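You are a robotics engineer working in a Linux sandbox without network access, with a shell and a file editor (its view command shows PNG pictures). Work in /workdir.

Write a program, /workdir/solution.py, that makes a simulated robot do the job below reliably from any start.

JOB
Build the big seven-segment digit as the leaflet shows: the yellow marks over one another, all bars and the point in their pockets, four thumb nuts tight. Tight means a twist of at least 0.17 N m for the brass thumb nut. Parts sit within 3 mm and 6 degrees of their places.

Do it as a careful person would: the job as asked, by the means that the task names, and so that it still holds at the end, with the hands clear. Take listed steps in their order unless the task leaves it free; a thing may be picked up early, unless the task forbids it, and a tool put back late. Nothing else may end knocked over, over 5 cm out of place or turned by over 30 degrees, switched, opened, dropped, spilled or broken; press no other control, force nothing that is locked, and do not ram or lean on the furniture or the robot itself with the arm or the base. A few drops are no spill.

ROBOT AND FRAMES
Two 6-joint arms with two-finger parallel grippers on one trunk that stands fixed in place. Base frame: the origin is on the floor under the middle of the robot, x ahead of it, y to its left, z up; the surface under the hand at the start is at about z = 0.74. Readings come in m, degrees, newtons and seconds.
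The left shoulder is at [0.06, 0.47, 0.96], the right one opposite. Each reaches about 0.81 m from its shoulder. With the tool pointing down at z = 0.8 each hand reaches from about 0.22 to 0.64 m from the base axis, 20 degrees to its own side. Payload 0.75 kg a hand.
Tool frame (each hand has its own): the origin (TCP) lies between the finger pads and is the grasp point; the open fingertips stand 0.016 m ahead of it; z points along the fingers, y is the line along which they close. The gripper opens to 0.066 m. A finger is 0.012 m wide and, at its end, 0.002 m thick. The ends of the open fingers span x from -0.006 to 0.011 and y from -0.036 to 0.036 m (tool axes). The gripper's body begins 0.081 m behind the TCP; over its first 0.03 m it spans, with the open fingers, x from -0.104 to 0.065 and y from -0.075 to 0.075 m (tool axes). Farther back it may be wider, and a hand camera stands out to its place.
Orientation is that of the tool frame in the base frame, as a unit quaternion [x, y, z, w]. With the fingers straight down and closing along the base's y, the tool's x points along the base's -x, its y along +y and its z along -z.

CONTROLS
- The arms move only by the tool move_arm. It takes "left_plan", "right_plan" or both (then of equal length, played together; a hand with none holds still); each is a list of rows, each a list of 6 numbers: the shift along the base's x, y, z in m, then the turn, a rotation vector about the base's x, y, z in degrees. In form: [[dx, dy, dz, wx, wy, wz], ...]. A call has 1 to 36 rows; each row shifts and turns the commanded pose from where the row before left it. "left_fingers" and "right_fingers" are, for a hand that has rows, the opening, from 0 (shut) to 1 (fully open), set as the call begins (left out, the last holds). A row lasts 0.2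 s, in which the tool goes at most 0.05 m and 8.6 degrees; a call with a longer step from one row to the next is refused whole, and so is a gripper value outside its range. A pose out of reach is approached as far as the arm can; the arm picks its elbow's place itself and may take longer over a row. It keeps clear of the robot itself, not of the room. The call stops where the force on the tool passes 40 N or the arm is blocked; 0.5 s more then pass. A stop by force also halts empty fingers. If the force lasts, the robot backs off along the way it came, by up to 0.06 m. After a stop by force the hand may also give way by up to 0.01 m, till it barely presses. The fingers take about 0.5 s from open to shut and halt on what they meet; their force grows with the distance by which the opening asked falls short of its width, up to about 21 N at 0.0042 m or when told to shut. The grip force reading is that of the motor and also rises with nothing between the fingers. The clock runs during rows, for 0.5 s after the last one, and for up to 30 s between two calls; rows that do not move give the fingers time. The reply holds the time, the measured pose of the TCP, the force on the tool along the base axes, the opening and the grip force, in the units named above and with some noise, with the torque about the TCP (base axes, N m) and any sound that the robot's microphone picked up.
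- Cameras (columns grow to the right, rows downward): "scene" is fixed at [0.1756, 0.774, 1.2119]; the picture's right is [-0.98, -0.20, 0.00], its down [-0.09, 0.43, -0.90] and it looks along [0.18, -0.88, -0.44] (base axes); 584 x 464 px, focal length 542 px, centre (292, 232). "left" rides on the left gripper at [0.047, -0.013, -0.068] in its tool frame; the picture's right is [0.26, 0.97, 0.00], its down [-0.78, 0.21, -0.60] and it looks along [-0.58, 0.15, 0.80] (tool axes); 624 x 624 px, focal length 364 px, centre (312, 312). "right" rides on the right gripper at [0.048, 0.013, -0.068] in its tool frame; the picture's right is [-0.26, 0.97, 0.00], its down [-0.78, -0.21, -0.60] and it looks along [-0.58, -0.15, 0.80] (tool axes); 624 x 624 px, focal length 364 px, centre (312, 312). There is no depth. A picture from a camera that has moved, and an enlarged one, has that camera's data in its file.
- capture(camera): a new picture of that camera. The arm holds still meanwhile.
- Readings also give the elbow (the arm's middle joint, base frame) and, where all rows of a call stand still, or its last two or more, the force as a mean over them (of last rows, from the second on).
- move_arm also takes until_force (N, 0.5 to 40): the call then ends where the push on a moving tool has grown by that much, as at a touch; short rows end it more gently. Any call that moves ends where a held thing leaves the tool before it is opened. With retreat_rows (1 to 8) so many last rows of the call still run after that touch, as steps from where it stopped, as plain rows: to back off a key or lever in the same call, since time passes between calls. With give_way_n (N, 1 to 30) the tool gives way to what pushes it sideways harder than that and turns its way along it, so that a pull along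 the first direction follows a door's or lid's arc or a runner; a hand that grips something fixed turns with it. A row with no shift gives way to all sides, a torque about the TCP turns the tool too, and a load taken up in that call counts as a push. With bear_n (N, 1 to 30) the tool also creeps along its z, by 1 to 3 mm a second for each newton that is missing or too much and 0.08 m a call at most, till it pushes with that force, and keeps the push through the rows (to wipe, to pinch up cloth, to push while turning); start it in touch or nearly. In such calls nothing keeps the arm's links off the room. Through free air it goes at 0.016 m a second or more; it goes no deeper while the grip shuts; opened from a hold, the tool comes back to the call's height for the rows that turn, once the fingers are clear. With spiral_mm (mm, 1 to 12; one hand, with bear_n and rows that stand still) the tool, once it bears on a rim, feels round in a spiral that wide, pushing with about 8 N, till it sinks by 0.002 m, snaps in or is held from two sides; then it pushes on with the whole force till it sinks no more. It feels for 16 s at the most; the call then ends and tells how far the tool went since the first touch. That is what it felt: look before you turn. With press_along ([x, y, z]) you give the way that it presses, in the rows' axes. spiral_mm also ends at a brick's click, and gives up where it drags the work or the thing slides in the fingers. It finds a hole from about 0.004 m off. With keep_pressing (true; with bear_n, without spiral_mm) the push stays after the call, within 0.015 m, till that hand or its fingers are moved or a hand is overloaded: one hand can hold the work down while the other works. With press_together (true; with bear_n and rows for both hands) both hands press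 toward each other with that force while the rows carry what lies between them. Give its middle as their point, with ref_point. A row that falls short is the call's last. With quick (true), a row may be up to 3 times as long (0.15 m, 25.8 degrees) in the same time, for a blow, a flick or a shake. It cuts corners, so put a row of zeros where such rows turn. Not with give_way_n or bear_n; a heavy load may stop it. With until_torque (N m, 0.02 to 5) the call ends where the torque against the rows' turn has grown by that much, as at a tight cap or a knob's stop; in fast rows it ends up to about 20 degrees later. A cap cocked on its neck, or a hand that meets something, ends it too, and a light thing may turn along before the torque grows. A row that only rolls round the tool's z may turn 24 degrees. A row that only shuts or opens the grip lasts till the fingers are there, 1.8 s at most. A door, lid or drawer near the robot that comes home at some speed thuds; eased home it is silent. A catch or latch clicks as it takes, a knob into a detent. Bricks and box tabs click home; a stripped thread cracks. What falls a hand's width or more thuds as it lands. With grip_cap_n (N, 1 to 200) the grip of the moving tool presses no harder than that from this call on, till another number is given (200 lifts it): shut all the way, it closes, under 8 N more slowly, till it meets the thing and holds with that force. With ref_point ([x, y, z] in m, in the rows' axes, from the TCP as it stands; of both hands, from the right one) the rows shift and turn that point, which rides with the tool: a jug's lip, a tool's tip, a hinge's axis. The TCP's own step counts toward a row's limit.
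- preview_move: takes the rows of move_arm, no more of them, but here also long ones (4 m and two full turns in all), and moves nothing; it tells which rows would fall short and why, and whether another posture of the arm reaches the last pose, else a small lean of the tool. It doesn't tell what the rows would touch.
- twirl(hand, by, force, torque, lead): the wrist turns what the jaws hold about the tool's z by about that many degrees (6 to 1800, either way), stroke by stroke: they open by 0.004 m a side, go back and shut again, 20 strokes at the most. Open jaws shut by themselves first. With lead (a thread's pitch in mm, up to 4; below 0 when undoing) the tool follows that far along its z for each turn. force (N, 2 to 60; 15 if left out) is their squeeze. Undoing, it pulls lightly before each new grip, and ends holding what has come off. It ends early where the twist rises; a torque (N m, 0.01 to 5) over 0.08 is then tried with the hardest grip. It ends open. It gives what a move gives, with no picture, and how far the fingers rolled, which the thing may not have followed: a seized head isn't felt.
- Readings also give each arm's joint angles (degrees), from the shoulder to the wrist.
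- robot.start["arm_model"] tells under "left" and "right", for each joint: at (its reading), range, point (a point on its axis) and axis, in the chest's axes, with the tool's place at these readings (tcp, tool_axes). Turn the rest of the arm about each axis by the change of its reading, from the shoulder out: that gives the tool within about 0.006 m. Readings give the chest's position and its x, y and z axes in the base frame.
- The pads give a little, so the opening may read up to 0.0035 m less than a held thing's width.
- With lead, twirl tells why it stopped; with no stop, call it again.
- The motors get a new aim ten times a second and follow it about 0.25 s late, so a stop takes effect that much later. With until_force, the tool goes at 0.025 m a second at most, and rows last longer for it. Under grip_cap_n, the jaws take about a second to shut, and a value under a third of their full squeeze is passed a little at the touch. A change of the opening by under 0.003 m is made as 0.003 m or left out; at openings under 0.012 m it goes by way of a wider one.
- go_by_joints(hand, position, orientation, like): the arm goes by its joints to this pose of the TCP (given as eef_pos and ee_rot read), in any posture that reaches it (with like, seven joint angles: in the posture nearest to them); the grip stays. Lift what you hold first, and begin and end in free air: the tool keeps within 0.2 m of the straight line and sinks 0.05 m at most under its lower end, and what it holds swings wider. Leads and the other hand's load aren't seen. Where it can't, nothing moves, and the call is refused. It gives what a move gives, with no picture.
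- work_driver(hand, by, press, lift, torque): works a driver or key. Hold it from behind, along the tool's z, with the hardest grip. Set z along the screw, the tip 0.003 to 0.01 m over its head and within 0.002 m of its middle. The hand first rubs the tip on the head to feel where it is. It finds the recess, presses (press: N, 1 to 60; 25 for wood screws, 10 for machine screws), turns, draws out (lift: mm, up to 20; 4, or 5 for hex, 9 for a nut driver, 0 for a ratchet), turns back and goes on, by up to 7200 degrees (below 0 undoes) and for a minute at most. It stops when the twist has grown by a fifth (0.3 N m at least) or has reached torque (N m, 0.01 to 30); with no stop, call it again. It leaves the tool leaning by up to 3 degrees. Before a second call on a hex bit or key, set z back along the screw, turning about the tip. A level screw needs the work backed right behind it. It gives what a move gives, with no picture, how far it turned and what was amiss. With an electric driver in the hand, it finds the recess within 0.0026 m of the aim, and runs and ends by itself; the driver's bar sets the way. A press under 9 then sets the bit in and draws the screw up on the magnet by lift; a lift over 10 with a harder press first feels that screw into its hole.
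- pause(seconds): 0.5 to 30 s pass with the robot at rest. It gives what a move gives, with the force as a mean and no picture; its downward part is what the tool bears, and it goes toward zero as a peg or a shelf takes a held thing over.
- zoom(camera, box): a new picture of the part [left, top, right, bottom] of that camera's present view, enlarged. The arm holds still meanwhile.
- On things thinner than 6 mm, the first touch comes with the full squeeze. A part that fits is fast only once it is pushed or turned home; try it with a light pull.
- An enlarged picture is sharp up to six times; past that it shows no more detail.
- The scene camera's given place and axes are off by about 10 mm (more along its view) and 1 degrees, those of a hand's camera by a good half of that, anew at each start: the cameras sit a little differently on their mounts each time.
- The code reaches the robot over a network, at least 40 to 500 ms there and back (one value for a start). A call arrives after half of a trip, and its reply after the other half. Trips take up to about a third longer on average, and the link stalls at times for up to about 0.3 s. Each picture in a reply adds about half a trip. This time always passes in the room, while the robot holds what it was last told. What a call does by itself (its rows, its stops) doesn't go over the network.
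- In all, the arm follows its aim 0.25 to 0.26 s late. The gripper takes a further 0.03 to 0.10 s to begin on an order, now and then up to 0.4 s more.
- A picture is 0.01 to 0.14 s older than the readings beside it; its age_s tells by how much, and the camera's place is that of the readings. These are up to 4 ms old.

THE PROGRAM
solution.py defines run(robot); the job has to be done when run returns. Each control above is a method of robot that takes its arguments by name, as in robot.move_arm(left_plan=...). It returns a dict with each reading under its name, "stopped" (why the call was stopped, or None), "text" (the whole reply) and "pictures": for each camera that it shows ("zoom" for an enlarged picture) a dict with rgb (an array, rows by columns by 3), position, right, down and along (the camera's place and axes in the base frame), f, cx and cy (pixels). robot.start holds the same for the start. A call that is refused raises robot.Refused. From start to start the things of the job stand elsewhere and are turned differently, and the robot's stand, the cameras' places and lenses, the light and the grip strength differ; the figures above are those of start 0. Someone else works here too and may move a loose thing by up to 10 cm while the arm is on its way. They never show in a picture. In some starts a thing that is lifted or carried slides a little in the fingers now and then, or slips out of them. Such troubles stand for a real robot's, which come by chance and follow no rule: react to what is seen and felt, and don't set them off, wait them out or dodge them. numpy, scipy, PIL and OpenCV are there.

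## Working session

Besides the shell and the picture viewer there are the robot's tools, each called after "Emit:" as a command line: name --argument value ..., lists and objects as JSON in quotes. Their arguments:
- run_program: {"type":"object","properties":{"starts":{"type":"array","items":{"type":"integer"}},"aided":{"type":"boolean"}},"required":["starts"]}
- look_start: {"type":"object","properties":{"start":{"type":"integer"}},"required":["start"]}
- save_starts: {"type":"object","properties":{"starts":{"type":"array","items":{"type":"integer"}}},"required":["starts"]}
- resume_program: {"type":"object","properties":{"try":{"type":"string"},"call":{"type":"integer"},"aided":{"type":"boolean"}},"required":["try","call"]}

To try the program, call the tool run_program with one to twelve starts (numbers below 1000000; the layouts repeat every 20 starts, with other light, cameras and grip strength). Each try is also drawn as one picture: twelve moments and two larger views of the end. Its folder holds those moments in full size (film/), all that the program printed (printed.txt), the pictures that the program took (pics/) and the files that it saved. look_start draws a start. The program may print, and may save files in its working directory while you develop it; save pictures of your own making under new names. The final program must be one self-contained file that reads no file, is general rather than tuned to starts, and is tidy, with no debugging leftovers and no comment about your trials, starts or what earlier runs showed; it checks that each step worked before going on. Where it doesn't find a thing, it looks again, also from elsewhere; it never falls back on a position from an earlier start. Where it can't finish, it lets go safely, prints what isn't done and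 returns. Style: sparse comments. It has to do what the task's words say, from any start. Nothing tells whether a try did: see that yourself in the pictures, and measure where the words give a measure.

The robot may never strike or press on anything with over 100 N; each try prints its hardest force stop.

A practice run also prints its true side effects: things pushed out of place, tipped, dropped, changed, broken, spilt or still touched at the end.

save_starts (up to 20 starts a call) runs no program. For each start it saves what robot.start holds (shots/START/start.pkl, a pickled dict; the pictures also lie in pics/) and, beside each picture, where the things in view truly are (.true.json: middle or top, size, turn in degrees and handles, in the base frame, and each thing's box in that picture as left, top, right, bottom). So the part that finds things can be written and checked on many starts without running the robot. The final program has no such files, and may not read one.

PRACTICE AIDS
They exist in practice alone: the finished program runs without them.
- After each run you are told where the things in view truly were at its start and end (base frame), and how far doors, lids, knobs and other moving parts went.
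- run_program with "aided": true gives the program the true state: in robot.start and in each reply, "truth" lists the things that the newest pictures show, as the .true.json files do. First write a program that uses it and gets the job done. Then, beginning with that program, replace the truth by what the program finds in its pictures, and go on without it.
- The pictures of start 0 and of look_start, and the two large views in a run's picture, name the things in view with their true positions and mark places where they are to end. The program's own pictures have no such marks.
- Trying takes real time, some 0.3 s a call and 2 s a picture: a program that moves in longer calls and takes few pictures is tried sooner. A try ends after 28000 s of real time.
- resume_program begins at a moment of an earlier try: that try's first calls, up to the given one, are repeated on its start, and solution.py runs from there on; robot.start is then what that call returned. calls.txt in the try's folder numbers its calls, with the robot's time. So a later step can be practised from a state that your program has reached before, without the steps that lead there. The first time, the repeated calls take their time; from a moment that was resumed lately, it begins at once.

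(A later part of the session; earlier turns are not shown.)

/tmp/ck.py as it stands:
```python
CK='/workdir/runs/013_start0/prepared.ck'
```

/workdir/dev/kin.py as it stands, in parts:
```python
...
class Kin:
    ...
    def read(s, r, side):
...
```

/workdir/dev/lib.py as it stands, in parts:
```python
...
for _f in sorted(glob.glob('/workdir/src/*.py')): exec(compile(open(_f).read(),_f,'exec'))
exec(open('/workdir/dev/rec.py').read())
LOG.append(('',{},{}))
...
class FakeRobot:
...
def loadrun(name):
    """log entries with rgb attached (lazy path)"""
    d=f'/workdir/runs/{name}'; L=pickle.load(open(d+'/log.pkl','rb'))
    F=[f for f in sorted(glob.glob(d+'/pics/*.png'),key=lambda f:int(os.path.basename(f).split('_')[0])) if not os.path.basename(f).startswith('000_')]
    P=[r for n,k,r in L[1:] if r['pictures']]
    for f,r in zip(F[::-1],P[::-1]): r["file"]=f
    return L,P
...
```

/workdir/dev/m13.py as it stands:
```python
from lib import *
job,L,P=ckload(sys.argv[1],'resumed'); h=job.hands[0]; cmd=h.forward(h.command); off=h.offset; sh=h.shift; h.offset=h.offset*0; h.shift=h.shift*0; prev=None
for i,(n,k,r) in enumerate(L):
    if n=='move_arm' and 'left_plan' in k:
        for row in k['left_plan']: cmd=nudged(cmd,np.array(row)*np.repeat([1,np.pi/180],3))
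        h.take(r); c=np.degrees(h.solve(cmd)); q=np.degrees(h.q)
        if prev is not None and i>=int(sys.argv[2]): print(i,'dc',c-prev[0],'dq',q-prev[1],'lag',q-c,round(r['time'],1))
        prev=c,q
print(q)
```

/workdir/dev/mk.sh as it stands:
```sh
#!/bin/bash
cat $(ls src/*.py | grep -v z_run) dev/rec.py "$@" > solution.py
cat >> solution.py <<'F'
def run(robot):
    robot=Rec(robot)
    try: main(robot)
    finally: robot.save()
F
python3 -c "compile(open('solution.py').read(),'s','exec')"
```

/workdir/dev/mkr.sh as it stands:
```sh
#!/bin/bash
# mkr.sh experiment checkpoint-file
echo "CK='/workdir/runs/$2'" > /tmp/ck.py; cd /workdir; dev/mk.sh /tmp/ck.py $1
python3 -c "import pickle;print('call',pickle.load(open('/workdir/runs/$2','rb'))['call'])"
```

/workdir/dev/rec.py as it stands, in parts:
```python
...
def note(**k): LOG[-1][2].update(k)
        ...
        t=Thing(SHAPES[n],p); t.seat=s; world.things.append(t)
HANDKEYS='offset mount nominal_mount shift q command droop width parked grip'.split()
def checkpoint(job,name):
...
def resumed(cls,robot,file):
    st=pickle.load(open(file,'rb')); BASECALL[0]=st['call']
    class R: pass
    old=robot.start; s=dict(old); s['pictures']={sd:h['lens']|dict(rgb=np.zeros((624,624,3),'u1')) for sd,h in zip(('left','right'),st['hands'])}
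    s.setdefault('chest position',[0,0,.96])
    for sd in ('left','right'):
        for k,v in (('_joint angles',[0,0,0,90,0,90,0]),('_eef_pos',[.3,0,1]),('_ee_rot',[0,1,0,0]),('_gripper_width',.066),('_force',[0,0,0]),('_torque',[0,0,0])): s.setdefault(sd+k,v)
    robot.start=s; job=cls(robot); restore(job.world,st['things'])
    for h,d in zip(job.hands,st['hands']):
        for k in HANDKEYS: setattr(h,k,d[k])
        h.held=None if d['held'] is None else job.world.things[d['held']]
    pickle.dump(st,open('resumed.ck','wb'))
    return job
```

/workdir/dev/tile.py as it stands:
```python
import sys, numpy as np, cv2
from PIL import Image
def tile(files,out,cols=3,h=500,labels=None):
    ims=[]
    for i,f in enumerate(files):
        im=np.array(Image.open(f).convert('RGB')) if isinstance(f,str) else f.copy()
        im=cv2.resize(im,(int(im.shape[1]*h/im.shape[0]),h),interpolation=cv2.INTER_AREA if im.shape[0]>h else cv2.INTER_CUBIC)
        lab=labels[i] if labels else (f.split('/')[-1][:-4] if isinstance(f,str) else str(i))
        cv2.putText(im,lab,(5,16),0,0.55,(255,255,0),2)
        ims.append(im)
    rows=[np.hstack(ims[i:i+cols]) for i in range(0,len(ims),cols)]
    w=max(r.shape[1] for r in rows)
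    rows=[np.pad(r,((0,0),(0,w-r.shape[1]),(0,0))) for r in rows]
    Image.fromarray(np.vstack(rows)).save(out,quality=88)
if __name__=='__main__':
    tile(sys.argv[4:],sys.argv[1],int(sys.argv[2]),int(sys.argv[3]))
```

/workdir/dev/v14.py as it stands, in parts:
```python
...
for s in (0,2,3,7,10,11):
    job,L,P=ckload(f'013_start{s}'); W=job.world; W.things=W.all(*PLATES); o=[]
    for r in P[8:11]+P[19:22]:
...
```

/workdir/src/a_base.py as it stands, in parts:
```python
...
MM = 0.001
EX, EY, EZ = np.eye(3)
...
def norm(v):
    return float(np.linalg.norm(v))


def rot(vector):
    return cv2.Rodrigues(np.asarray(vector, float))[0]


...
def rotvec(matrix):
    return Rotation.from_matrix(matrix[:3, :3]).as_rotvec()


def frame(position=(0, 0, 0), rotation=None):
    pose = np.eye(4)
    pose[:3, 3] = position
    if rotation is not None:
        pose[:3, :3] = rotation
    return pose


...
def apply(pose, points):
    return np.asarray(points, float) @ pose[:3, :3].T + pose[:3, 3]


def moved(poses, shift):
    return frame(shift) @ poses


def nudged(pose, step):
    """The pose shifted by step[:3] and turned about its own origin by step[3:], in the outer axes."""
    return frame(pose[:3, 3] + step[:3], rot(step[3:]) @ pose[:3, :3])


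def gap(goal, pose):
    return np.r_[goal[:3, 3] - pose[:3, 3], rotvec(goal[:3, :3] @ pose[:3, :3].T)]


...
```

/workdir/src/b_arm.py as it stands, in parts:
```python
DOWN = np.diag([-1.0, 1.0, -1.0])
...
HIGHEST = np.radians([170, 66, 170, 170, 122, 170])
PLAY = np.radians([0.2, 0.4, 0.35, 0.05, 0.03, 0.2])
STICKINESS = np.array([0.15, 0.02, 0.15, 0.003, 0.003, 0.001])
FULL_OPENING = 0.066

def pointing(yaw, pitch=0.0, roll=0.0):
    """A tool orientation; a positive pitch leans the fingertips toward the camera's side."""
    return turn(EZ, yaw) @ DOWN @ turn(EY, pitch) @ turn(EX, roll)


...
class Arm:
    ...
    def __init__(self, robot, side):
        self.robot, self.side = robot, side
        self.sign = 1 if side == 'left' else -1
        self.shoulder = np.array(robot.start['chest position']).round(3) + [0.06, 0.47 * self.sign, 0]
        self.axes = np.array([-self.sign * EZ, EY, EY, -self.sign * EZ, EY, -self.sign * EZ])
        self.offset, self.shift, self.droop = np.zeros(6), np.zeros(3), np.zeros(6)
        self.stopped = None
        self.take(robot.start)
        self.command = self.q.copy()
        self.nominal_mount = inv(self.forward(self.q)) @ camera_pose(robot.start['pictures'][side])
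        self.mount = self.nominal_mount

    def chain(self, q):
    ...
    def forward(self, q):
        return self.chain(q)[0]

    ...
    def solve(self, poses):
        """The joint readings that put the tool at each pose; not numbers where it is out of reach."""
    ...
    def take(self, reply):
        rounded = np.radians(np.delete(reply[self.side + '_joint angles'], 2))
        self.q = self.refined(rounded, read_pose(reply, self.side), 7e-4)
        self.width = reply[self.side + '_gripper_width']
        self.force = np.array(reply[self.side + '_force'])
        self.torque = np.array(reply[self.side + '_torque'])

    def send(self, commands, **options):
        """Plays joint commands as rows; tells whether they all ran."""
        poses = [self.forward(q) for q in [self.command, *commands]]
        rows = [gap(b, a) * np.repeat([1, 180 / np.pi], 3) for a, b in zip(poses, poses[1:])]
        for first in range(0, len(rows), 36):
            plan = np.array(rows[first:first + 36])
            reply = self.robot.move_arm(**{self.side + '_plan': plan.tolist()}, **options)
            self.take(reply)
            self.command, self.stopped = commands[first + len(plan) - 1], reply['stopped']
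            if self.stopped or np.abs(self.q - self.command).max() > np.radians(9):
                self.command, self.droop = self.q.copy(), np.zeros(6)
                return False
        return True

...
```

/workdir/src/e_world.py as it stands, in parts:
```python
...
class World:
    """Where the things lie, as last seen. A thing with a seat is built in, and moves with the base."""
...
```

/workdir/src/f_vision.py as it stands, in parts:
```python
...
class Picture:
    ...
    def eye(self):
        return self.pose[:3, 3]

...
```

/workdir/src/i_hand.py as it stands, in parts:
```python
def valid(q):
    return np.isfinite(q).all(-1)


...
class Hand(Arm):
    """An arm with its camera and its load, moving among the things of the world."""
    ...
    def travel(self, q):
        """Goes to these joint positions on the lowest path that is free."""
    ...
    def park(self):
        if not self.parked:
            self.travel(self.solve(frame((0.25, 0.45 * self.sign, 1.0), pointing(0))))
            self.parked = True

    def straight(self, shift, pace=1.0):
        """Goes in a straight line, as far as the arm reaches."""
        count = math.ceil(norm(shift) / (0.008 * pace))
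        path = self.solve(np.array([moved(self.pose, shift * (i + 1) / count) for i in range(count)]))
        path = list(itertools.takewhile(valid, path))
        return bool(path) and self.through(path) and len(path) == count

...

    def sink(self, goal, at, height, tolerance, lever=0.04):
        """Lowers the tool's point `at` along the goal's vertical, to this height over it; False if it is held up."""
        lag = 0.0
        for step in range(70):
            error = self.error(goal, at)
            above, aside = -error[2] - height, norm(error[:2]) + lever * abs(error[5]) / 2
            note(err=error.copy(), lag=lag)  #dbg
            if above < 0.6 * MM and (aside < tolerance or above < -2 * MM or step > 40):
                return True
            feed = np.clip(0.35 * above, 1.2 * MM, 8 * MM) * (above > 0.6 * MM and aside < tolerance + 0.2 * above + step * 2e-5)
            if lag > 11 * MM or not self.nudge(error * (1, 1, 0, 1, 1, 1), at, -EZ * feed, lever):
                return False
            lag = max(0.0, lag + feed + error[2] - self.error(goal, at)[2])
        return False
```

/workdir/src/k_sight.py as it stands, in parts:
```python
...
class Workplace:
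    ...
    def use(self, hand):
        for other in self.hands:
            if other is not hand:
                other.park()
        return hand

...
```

```bash
cd /workdir/dev; cat > m14.py <<'E'
from lib import *
L,P=loadrun(sys.argv[1]); sd=sys.argv[2]; h=Hand(FakeRobot(L[0][2]),sd,World()); cmd=h.forward(h.command)
for i,(n,k,r) in enumerate(L):
    if n=='move_arm' and sd+'_plan' in k:
        for row in k[sd+'_plan']: cmd=nudged(cmd,np.array(row)*np.repeat([1,np.pi/180],3))
        h.take(r); c=np.degrees(h.solve(cmd)); q=np.degrees(h.q)
        print(i,len(k[sd+'_plan']),'q',q.round(),'lag',q-c,r['stopped'],r['text'][:60].replace('\n',' ') if 'short' in r['text'] else '')
E
python3 m14.py 013_start0 left; python3 m13.py 015_start0 0 | head -4
```

```text
2 36 q [  49.   38.   64.   17.   64. -132.] lag [ 0.41  1.1  -3.2  -1.39  4.23  1.82] None 
3 2 q [  48.   39.   64.   18.   63. -138.] lag [ 0.38  1.12 -3.08 -1.51  4.03  1.96] None 
5 27 q [  72.   16.  108.  -45.   43. -132.] lag [ 0.32  1.05 -1.51  1.18  3.29 -1.47] None 
7 16 q [  45.   13.  106.    9.   38. -110.] lag [-0.06  1.26 -1.4   0.13  4.27 -0.49] None 
9 30 q [53. 33. 66.  1. 78. -7.] lag [-0.66 -0.35  0.46  1.25  0.79 -0.97] None 
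11 34 q [ 65.  18.  98. -22.  45. 138.] lag [ 0.37  0.74 -0.22 -1.66  1.17  1.21] None 
13 23 q [ 41.  38.  70.  39.  57. 138.] lag [ 0.67 -0.41  0.13 -3.    0.51  2.92] None 
15 24 q [ 38.  11. 115.  44.  30. 147.] lag [ 0.93  0.13 -1.23 -7.22  1.42  7.42] None 
17 36 q [ 52.  46.  46.   9.  87. 137.] lag [ 0.31 -0.06  0.26 -1.44  0.62  1.07] None 
18 4 q [ 54.  49.  39.   6.  92. 137.] lag [ 0.27 -0.08  0.18 -1.51  0.74  1.18] None 
20 27 q [ 38.  34.  67.   7. 110.   7.] lag [-0.37  1.07 -0.67  1.09  0.7   0.53] None 
22 7 q [29. 30. 65.  2. 95. 11.] lag [-0.34  0.8   0.77  1.21  0.33 -0.73] None 
24 11 q [22. 22. 80.  2. 98.  5.] lag [-0.29  0.77 -0.62  1.27  0.68 -0.13] None 
26 36 q [  5. -33. 130.  -0.  83.   2.] lag [-1.38 -0.61 -1.27  1.52  1.72 -1.59] None 
27 1 q [  5. -33. 130.  -0.  82.   2.] lag [-1.39 -0.6  -1.15  1.52  1.56 -1.59] None 
54 22 q [ 26.  11. 132.  36.  42.  27.] lag [-0.12 -2.37  1.14  0.2  -0.17 -0.08] None 
56 19 q [ 34.  20. 113.  14.  60.  96.] lag [ 0.44 -1.83  1.51 -1.25 -0.36  1.08] None 
58 14 q [ 18.  20. 116.  14.  62.  22.] lag [-0.23 -0.98  0.7   0.63 -0.06 -0.11] None 
60 19 q [ 27.   2. 140.   8.  31. -29.] lag [-1.15 -1.   -0.29  2.66  2.31 -3.06] None 
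62 27 q [  34.   21.  113.  -17.   30. -150.] lag [ 0.24 -0.51 -0.29 -0.64  3.69  1.1 ] None 
64 28 q [ 33.  21. 112. -19.  29.  45.] lag [-0.51 -0.39  0.86  1.78 -0.63 -2.4 ] None 
66 12 q [ 21.  20. 109.   9.  56.  58.] lag [ 0.47 -0.32  1.61 -0.24 -0.69 -0.03] None 
68 23 q [  20.   22.  107.   12.   57. -109.] lag [-0.33  0.19 -0.78  0.02  2.93  0.21] None 
4 dc [  16.1    -6.9     8.03  -17.96  -14.86 -181.8 ] dq [  16.79   -4.48    5.    -18.81  -11.08 -180.01] lag [ 0.39 -0.05 -1.47 -0.81  3.94  1.74] 187.0
6 dc [0. 0. 0. 0. 0. 0.] dq [ 0.03 -0.02  0.05  0.09 -0.08 -0.33] lag [ 0.43 -0.07 -1.42 -0.71  3.87  1.42] 188.4
7 dc [-0.05  1.28  0.48 -0.06 -2.07  0.24] dq [-0.02  0.48  0.29  0.01 -1.69 -0.07] lag [ 0.45 -0.87 -1.62 -0.64  4.25  1.1 ] 189.2
8 dc [-0.05  1.32  0.46 -0.06 -1.74  0.27] dq [ 0.01  1.3   0.46 -0.41 -1.84  0.39] lag [ 0.51 -0.88 -1.62 -1.    4.15  1.23] 190.0
```

```bash
cd /workdir/dev; cat > m15.py <<'E'
from lib import *
from scipy.optimize import least_squares
ALL=[]
for s in (0,2,3,7,10,11):
  L,P=loadrun(f'013_start{s}')
  for sd in ('left','right'):
    h=Hand(FakeRobot(L[0][2]),sd,World()); c0=h.forward(h.command); cmd=c0; D=[]; hist=[h.command]
    for i,(n,k,r) in enumerate(L):
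        if n=='move_arm' and sd+'_plan' in k:
            for row in k[sd+'_plan']: cmd=nudged(cmd,np.array(row)*np.repeat([1,np.pi/180],3)); hist.append(h.solve(cmd))
            h.take(r); d=np.degrees(hist[-1]-hist[max(-6,-len(hist))])
            if not np.any(k[sd+'_plan'][-1]) or np.abs(k[sd+'_plan'][-1]).max()<1e-6: D.append((cmd,h.q,np.clip(d/1.5,-1,1)))
    C=np.array([d[0] for d in D]); Q=np.array([d[1] for d in D]); W=np.array([d[2] for d in D])
    G=[]
    for q in Q:
        T,pts,ax=h.chain(q); com=[(pts[1]+pts[2])/2,(pts[2]+pts[4])/2,apply(T,[0,0,-.11])]; m=[.8,.9,.8]
        G.append([sum(mm*np.cross(c-pts[j],-EZ)@ax[j] for mm,c,f in zip(m,com,(1,3,5)) if j<=f)*9.8 for j in range(6)])
    G=np.array(G)
    def res(x):
        qc=h.solve(moved(C@frame(rotation=rot(np.radians(x[3:6]))),x[:3]*MM)); return np.nan_to_num(np.degrees(Q-qc)+W*x[6:12]-G*x[12:18]).ravel()
    o=least_squares(lambda x:np.r_[res(x),x[12:]*.3],np.zeros(18),loss='soft_l1',f_scale=.3); x=o.x
    T=moved(c0@frame(rotation=rot(np.radians(x[3:6]))),x[:3]*MM)
    print(s,sd[0],len(D),'dp',x[:3].round(1),'rot/down',np.degrees(rotvec(T[:3,:3]@DOWN.T)).round(1),'band',x[6:12],'sag',x[13:17],'rms',res(x).reshape(-1,6).std(0))
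E
python3 m15.py
```

```text
0 l 20 dp [-0.5  0.3 10.1] rot/down [-0.1 -0.1 -0.3] band [0.2  0.66 0.49 0.03 0.1  0.34] sag [0.16 0.12 0.96 0.52] rms [0.13 0.26 0.21 0.15 0.21 0.18]
0 r 13 dp [0.9 0.7 8.3] rot/down [ 0.1 -0.   0.1] band [0.34 0.48 0.41 0.2  0.12 0.33] sag [0.12 0.17 0.76 0.28] rms [0.14 0.21 0.17 0.17 0.2  0.18]
2 l 20 dp [ 0.1 -0.9 10.2] rot/down [-0.1 -0.1 -0.3] band [ 0.38  0.66  0.34  0.18 -0.    0.32] sag [0.17 0.12 0.41 0.48] rms [0.14 0.23 0.21 0.13 0.22 0.1 ]
2 r 13 dp [-1.1 -0.6  7.3] rot/down [0.  0.  0.1] band [0.34 0.56 0.58 0.14 0.21 0.45] sag [0.15 0.11 0.68 0.  ] rms [0.15 0.22 0.23 0.12 0.2  0.18]
3 l 20 dp [-0.5  0.2  8.3] rot/down [-0. -0. -0.] band [0.35 0.71 0.5  0.12 0.12 0.4 ] sag [0.14 0.15 0.52 0.03] rms [0.18 0.3  0.25 0.29 0.19 0.33]
3 r 13 dp [0.3 0.1 7.8] rot/down [0.  0.1 0.2] band [0.25 0.59 0.4  0.06 0.04 0.29] sag [0.13 0.16 1.01 0.59] rms [0.09 0.21 0.17 0.15 0.17 0.15]
7 l 22 dp [-0.8  0.1  8.6] rot/down [-0.1 -0.  -0.3] band [0.25 0.72 0.38 0.2  0.15 0.33] sag [0.17 0.12 0.56 0.47] rms [0.1  0.27 0.2  0.09 0.21 0.2 ]
7 r 13 dp [0.4 0.7 8.3] rot/down [ 0.1 -0.1  0.1] band [0.26 0.6  0.45 0.12 0.07 0.25] sag [ 0.14  0.15  0.49 -0.21] rms [0.11 0.17 0.21 0.09 0.14 0.1 ]
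10 l 22 dp [ 0.5 -2.5 10.6] rot/down [-0.1 -0.  -0.4] band [0.22 0.84 0.48 0.12 0.05 0.36] sag [0.15 0.17 0.72 0.37] rms [0.1  0.28 0.24 0.24 0.17 0.25]
10 r 13 dp [0.  1.1 8. ] rot/down [-0.  -0.1  0.1] band [0.31 0.62 0.42 0.15 0.03 0.33] sag [0.16 0.11 0.6  0.6 ] rms [0.14 0.1  0.13 0.12 0.15 0.16]
11 l 18 dp [ 0.1 -0.9  7.5] rot/down [ 0.   0.  -0.4] band [ 0.26  0.7   0.34  0.03 -0.    0.23] sag [0.17 0.11 0.92 0.23] rms [0.15 0.23 0.26 0.23 0.15 0.27]
11 r 13 dp [-0.6  1.6  8.9] rot/down [ 0.1 -0.   0.4] band [0.2  0.59 0.54 0.1  0.17 0.35] sag [0.15 0.16 0.69 0.85] rms [0.1  0.24 0.15 0.09 0.17 0.17]
```

```bash
cd /workdir
python3 - <<'E'
s=open('src/b_arm.py').read()
s=s.replace('''PLAY = np.radians([0.2, 0.4, 0.35, 0.05, 0.03, 0.2])
STICKINESS = np.array([0.15, 0.02, 0.15, 0.003, 0.003, 0.001])
''','''PLAY = np.radians([0.24, 0.58, 0.42, 0, 0, 0.28])
SOFTNESS = np.radians([0, 0.15, 0.135, 0.7, 0.35, 0])
WEIGHTS = np.array([7.8, 8.8, 7.8])
''')
s=s.replace('''        self.offset, self.shift, self.droop = np.zeros(6), np.zeros(3), np.zeros(6)
        self.stopped = None
        self.take(robot.start)
        self.command = self.q.copy()
''','''        self.offset, self.shift, self.bias = np.zeros(6), np.zeros(3), np.zeros(6)
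        self.stopped, self.synced = None, False
        self.take(robot.start)
        self.command = self.q - self.sag(self.q)
''')
a=s.index('    def send(self')
s=s[:a]+'''    def sag(self, q):
        """How far each joint hangs from its command."""
        pose, points, axes = self.chain(q)
        centres = [(points[1] + points[2]) / 2, (points[2] + points[4]) / 2, apply(pose, -0.11 * EZ)]
        torques = [sum(weight * np.cross(EZ, centre - points[joint]) @ axes[joint]
                       for weight, centre, last in zip(WEIGHTS, centres, (1, 3, 5)) if joint <= last) for joint in range(6)]
        return SOFTNESS * torques + self.bias

    def synchronise(self):
        """Sets the commanded pose outright, so that it is known exactly."""
        pose = self.forward(self.command)
        try:
            self.take(self.robot.go_by_joints(
                hand=self.side, position=pose[:3, 3].tolist(), orientation=Rotation.from_matrix(pose[:3, :3]).as_quat().tolist(),
                like=np.insert(np.degrees(self.command), 2, 0).tolist()))
            self.synced = True
        except self.robot.Refused:
            pass

    def send(self, commands, **options):
        """Plays joint commands as rows; tells whether they all ran."""
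        poses = [self.forward(q) for q in [self.command, *commands]]
        rows = [gap(b, a) * np.repeat([1, 180 / np.pi], 3) for a, b in zip(poses, poses[1:])]
        for first in range(0, len(rows), 36):
            plan = np.array(rows[first:first + 36])
            reply = self.robot.move_arm(**{self.side + '_plan': plan.tolist()}, **options)
            self.take(reply)
            self.command, self.stopped = commands[first + len(plan) - 1], reply['stopped']
            note(side=self.side, q=self.q, c=self.command, sag=self.sag(self.q))  #dbg
            if self.stopped or np.abs(self.q - self.command).max() > np.radians(9):
                self.command, self.synced = self.q - self.sag(self.q), False
                return False
        return True

    def through(self, waypoints, pace=1.0, **options):
        """Goes through these joint positions, with the sag and the joints' play taken up."""
        commands, start = [], self.command
        for before, q in zip([self.q, *waypoints], waypoints):
            end = q - self.sag(q) + PLAY * np.clip((q - before) / np.radians(0.1), -1, 1)
            swing = np.abs(end - start)
            count = math.ceil(max(swing.sum() / 0.14, swing[:3].sum() / 0.06, 1e-6) / pace)
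            commands += [start + (end - start) * (i + 1) / count for i in range(count)]
            start = end
        return self.send(commands + commands[-1:], **options)

    def nudge(self, error, at, levers, push=0.0, care=1.0):
        """One step that takes the tool's point `at` through this error.

        Joints that stick land only roughly, so they are held in the middle of their play unless they are needed.
        """
        weights = np.r_[1, 1, 0.6, levers]
        jacobian = self.jacobian(self.q + self.offset, at) * weights[:, None]
        scatter = (care * np.radians([0.13, 0.05, 0.17, 0, 0, 0.15]) * np.linalg.norm(jacobian, axis=0)) ** 2
        best = None
        for turning, shoulder, elbow, rolling in itertools.product((0, 1), repeat=4):
            free = np.array([turning, shoulder or push > 0, elbow, 1, 1, rolling])
            change = np.linalg.lstsq(np.r_[jacobian * free, np.eye(6) * 0.01], np.r_[error * weights, np.zeros(6)], rcond=None)[0]
            cost = norm(jacobian @ change - error * weights) ** 2 + scatter @ free
            if best is None or cost < best[0]:
                best = cost, change, np.sign(change) * free
        _, change, way = best
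        if push > 0:
            change[1], way[1] = max(change[1], 0) + push / np.hypot(*(self.pose[:2, 3] - self.shoulder[:2])), 1
        done = self.send([self.q + change - self.sag(self.q) + PLAY * way])
        if done:
            self.bias[3:5] += 0.35 * (self.q - self.command - self.sag(self.q))[3:5]
        return done

    def fingers(self, opening, **options):
        fraction = float(np.clip(opening / FULL_OPENING, 0, 1))
        rest = np.where(PLAY > 0, self.q - self.sag(self.q), self.command)
        self.send([rest] * 2, **{self.side + '_fingers': fraction}, **options)
'''
open('src/b_arm.py','w').write(s)
s=open('src/i_hand.py').read()
a=s.index('    def sink(self')
s=s[:a]+'''    def sink(self, goal, at, height, tolerance, levers=(0.05, 0.05, 0.02)):
        """Lowers the tool's point `at` along the goal's vertical, to this height over it; False if it is held up."""
        push = 0.0
        for step in range(60):
            error = self.error(goal, at)
            above, aside = -error[2] - height, norm(error[:2]) + levers[2] * abs(error[5]) / 2
            note(err=error.copy(), lag=push)  #dbg
            if above < 0.8 * MM and (aside < tolerance or above < -2 * MM or step > 30):
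                return True
            feed = np.clip(0.5 * above, 1.5 * MM, 15 * MM) * (above > 0.8 * MM and aside < tolerance + 0.2 * above + step * 3e-5)
            if push > 6 * MM or not self.nudge(np.r_[error[:2], -feed, error[3:]], at, levers, push * (feed > 0), 1 if above < 0.012 else 0.4):
                return False
            if feed:
                push = max(0.0, push + 0.5 * np.clip(feed + error[2] - self.error(goal, at)[2], -3 * MM, 2 * MM))
        return False
'''
s=s.replace('''            self.parked = True
''','''            self.parked = True
        if not self.synced:
            self.synchronise()
''')
open('src/i_hand.py','w').write(s)
s=open('dev/rec.py').read()
s=s.replace("command droop width parked grip","command bias synced width parked grip").replace("for k in HANDKEYS: setattr(h,k,d[k])","for k in HANDKEYS: setattr(h,k,d.get(k,getattr(h,k)))")
open('dev/rec.py','w').write(s)
E
cat > dev/x11.py <<'E'
def main(robot):
    job=resumed(Carrier,robot,CK); at=np.array([0,0,.024])
    for h in job.hands: h.park()
    for h in job.hands:
        job.use(h); s=h.sign
        for n,(p,yaw,pitch) in enumerate((((.30,.33,.89),0,0),((.38,.02,.90),100,0),((.52,-.01,.90),-45,-35),((.48,.0,.90),100,30),((.47,.15,.89),-90,15))):
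            T=frame((p[0],p[1]*s,p[2]),pointing(yaw*s,pitch)); q=h.solve(moved(T,EZ*.04))
            if not valid(q): continue
            h.travel(q); note(case=(s,n))
            h.sink(T,at,.003,.7*MM); note(mark=1)
            h.sink(T,at,-.008,1*MM)
            h.straight(EZ*.04)
E
dev/mkr.sh dev/x11.py 013_start0/prepared.ck
```

```text
call 52
```

Emit:
resume_program --try "013_start0" --call 52 --aided true

```text
start 0: the program ran to its end; ended at 385 s after 159 calls; force stops 0; side effects: none; picture: runs/016_start0/film.png
truly, at the start (base frame, m): green lamp board middle [0.385, 0.075, 0.765], turned -90.0 degrees; black reflector middle [0.385, -0.235, 0.759], turned -90.0 degrees; red decimal point middle [0.452, -0.435, 0.76], turned 37.0 degrees; red segment bar middle [0.295, -0.345, 0.76], turned -90.0 degrees; red segment bar middle [0.295, -0.42, 0.76], turned -90.0 degrees; red segment bar middle [0.347, -0.345, 0.76], turned -90.0 degrees; red segment bar middle [0.347, -0.42, 0.76], turned -90.0 degrees; red segment bar middle [0.399, -0.345, 0.76], turned -90.0 degrees; red segment bar middle [0.399, -0.42, 0.76], turned -90.0 degrees; red segment bar middle [0.451, -0.345, 0.76], turned -90.0 degrees; white spacer middle [0.385, 0.21, 0.759], turned -107.0 degrees; white spacer middle [0.445, 0.201, 0.759], turned 56.0 degrees; white spacer middle [0.338, 0.251, 0.759], turned -104.0 degrees; white spacer middle [0.269, 0.297, 0.759], turned -108.0 degrees; brass thumb nut middle [0.293, 0.231, 0.756], turned 104.0 degrees; brass thumb nut middle [0.31, 0.321, 0.747], turned -73.0 degrees
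truly, at the end (base frame, m): green lamp board middle [0.385, 0.075, 0.765], turned -90.0 degrees; black reflector middle [0.385, -0.235, 0.759], turned -90.0 degrees; red segment bar middle [0.295, -0.345, 0.76], turned -90.0 degrees; red segment bar middle [0.295, -0.42, 0.76], turned -90.0 degrees; white spacer middle [0.385, 0.21, 0.759], turned -107.0 degrees; white spacer middle [0.445, 0.201, 0.759], turned 56.0 degrees; white spacer middle [0.338, 0.251, 0.759], turned -104.0 degrees; white spacer middle [0.269, 0.297, 0.759], turned -108.0 degrees; brass thumb nut middle [0.293, 0.231, 0.756], turned 104.0 degrees; brass thumb nut middle [0.31, 0.321, 0.747], turned -73.0 degrees; brass thumb nut middle [0.397, 0.296, 0.756], turned 141.0 degrees; brass thumb nut middle [0.469, 0.25, 0.756], turned 90.0 degrees; digit base middle [0.385, -0.08, 0.783], turned -90.0 degrees; digit kit board middle [0.385, -0.08, 0.748], turned -90.0 degrees; big digit leaflet middle [0.653, 0.018, 0.873], turned -92.0 degrees; blue cloth middle [0.714, -0.375, 0.763], its own corners [[0.737, -0.333, 0.741], [0.785, -0.445, 0.746], [0.608, -0.41, 0.741], [0.656, -0.25, 0.747]], 20% lying open
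```

```bash
cd /workdir/dev; cat > m16.py <<'E'
from lib import *
L,P=loadrun(sys.argv[1]); near=[]
for n,k,r in L:
    if n=='go_by_joints': print(r['text'][:100].replace('\n',' '))
    if 'case' in r: print('\n',r['case'],'tilt/xy/z:',end='')
    if 'err' in r:
        e=r['err']*np.repeat([1e3,57.3],3); print(f" {-e[2]:.0f}:{norm(e[:2]):.1f}"+(f"[{norm(e[3:5]):.1f}°]" if 'mark' in r or 'case' in r else ''),end='')
        if -e[2]<4: near.append(norm(e[:2]))
print('\n',np.percentile(near,[50,80,95,100]))
E
python3 m16.py $(ls ../runs | tail -1)
```

```text
time: 169.4 left_eef_pos: [0.2472, 0.4562, 0.9988] left_ee_rot: [0.023, 1.0, 0.013, -0.001] left_for
time: 176.3 left_eef_pos: [0.2467, 0.4561, 0.9977] left_ee_rot: [0.023, 1.0, 0.015, -0.002] left_for

 (1, 0) tilt/xy/z: 39:0.9[0.5°] 24:0.6 13:0.8 8:0.2 5:1.2 5:0.7 3:0.4[1.6°] -2:1.1 -7:1.3 -8:0.6
 (1, 1) tilt/xy/z: 41:0.6[0.4°] 30:0.1 19:1.2 12:0.7 10:1.3 6:0.8 5:1.1 0:1.4[1.1°] -1:0.7 -4:0.2 -14:0.6
 (1, 2) tilt/xy/z: 38:1.7[0.6°] 24:1.4 11:1.0 7:0.1 7:0.2 6:0.6 5:0.6 -3:0.5[0.8°] -5:0.1 -6:0.3 -5:1.5 -8:0.4
 (1, 3) tilt/xy/z: 38:2.3[0.2°] 26:1.1 17:2.5 12:2.7 11:2.2 8:1.5 4:0.1 1:0.5[1.1°] -3:0.7 -10:0.4
 (1, 4) tilt/xy/z: 41:3.8[1.0°] 29:2.2 18:1.6 9:0.8 6:0.4 5:0.2 5:1.4 5:0.4 4:1.5 4:0.7 3:1.4 2:0.7 2:0.2[0.9°] 1:1.6 -2:0.7 -10:1.6
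 (-1, 0) tilt/xy/z: 39:1.2[0.3°] 23:2.1 12:1.4 6:0.4 4:0.3 2:0.9 1:0.1[1.1°] -4:2.0 -4:0.3 -6:1.3 -8:1.4 -8:0.4
 (-1, 1) tilt/xy/z: 41:1.6[0.4°] 27:0.7 16:0.6 10:0.2 5:0.3 5:1.4 4:0.1 2:0.1[0.7°] 0:0.7 -11:1.7
 (-1, 2) tilt/xy/z: 35:1.3[0.7°] 19:1.8 16:1.0 12:0.7 10:0.6 8:0.4 6:0.3 5:0.5 3:0.2[0.4°] -0:0.5 -1:0.8 -7:1.3 -7:1.3 -6:0.8 -7:0.5 -7:0.4 -9:0.5
 (-1, 3) tilt/xy/z: 38:1.1[0.5°] 22:3.4 17:1.1 13:0.2 10:0.2 8:1.1 4:0.6 3:0.9 3:0.9 3:1.0 3:1.1 2:0.5[0.4°] -1:0.5 -3:0.8 -4:0.7 -5:0.8 -5:0.7 -8:0.9 -9:0.5
 (-1, 4) tilt/xy/z: 42:0.3[0.2°] 24:3.1 17:0.8 13:0.8 9:0.4 5:2.5 4:2.7 4:2.7 2:1.2 2:1.1 2:1.1 2:1.0 3:1.0 3:0.9 2:1.1 2:0.8 2:0.8 -1:1.2[0.6°] -3:1.5 -4:1.1 -5:1.3 -6:0.2 -7:0.1 -7:0.2 -8:0.2
 [0.8  1.28 1.66 2.7 ]
```

```bash
cd /workdir && ls && wc -l src/*.py
```

```text
dev
pics
runs
shots
solution.py
src
start0
view
   98 src/a_base.py
  164 src/b_arm.py
  169 src/c_shapes.py
   35 src/d_outline.py
   70 src/e_world.py
  148 src/f_vision.py
   81 src/g_plates.py
  146 src/h_parts.py
  120 src/i_hand.py
  129 src/j_plan.py
  115 src/k_sight.py
   67 src/l_carry.py
 1342 total
```

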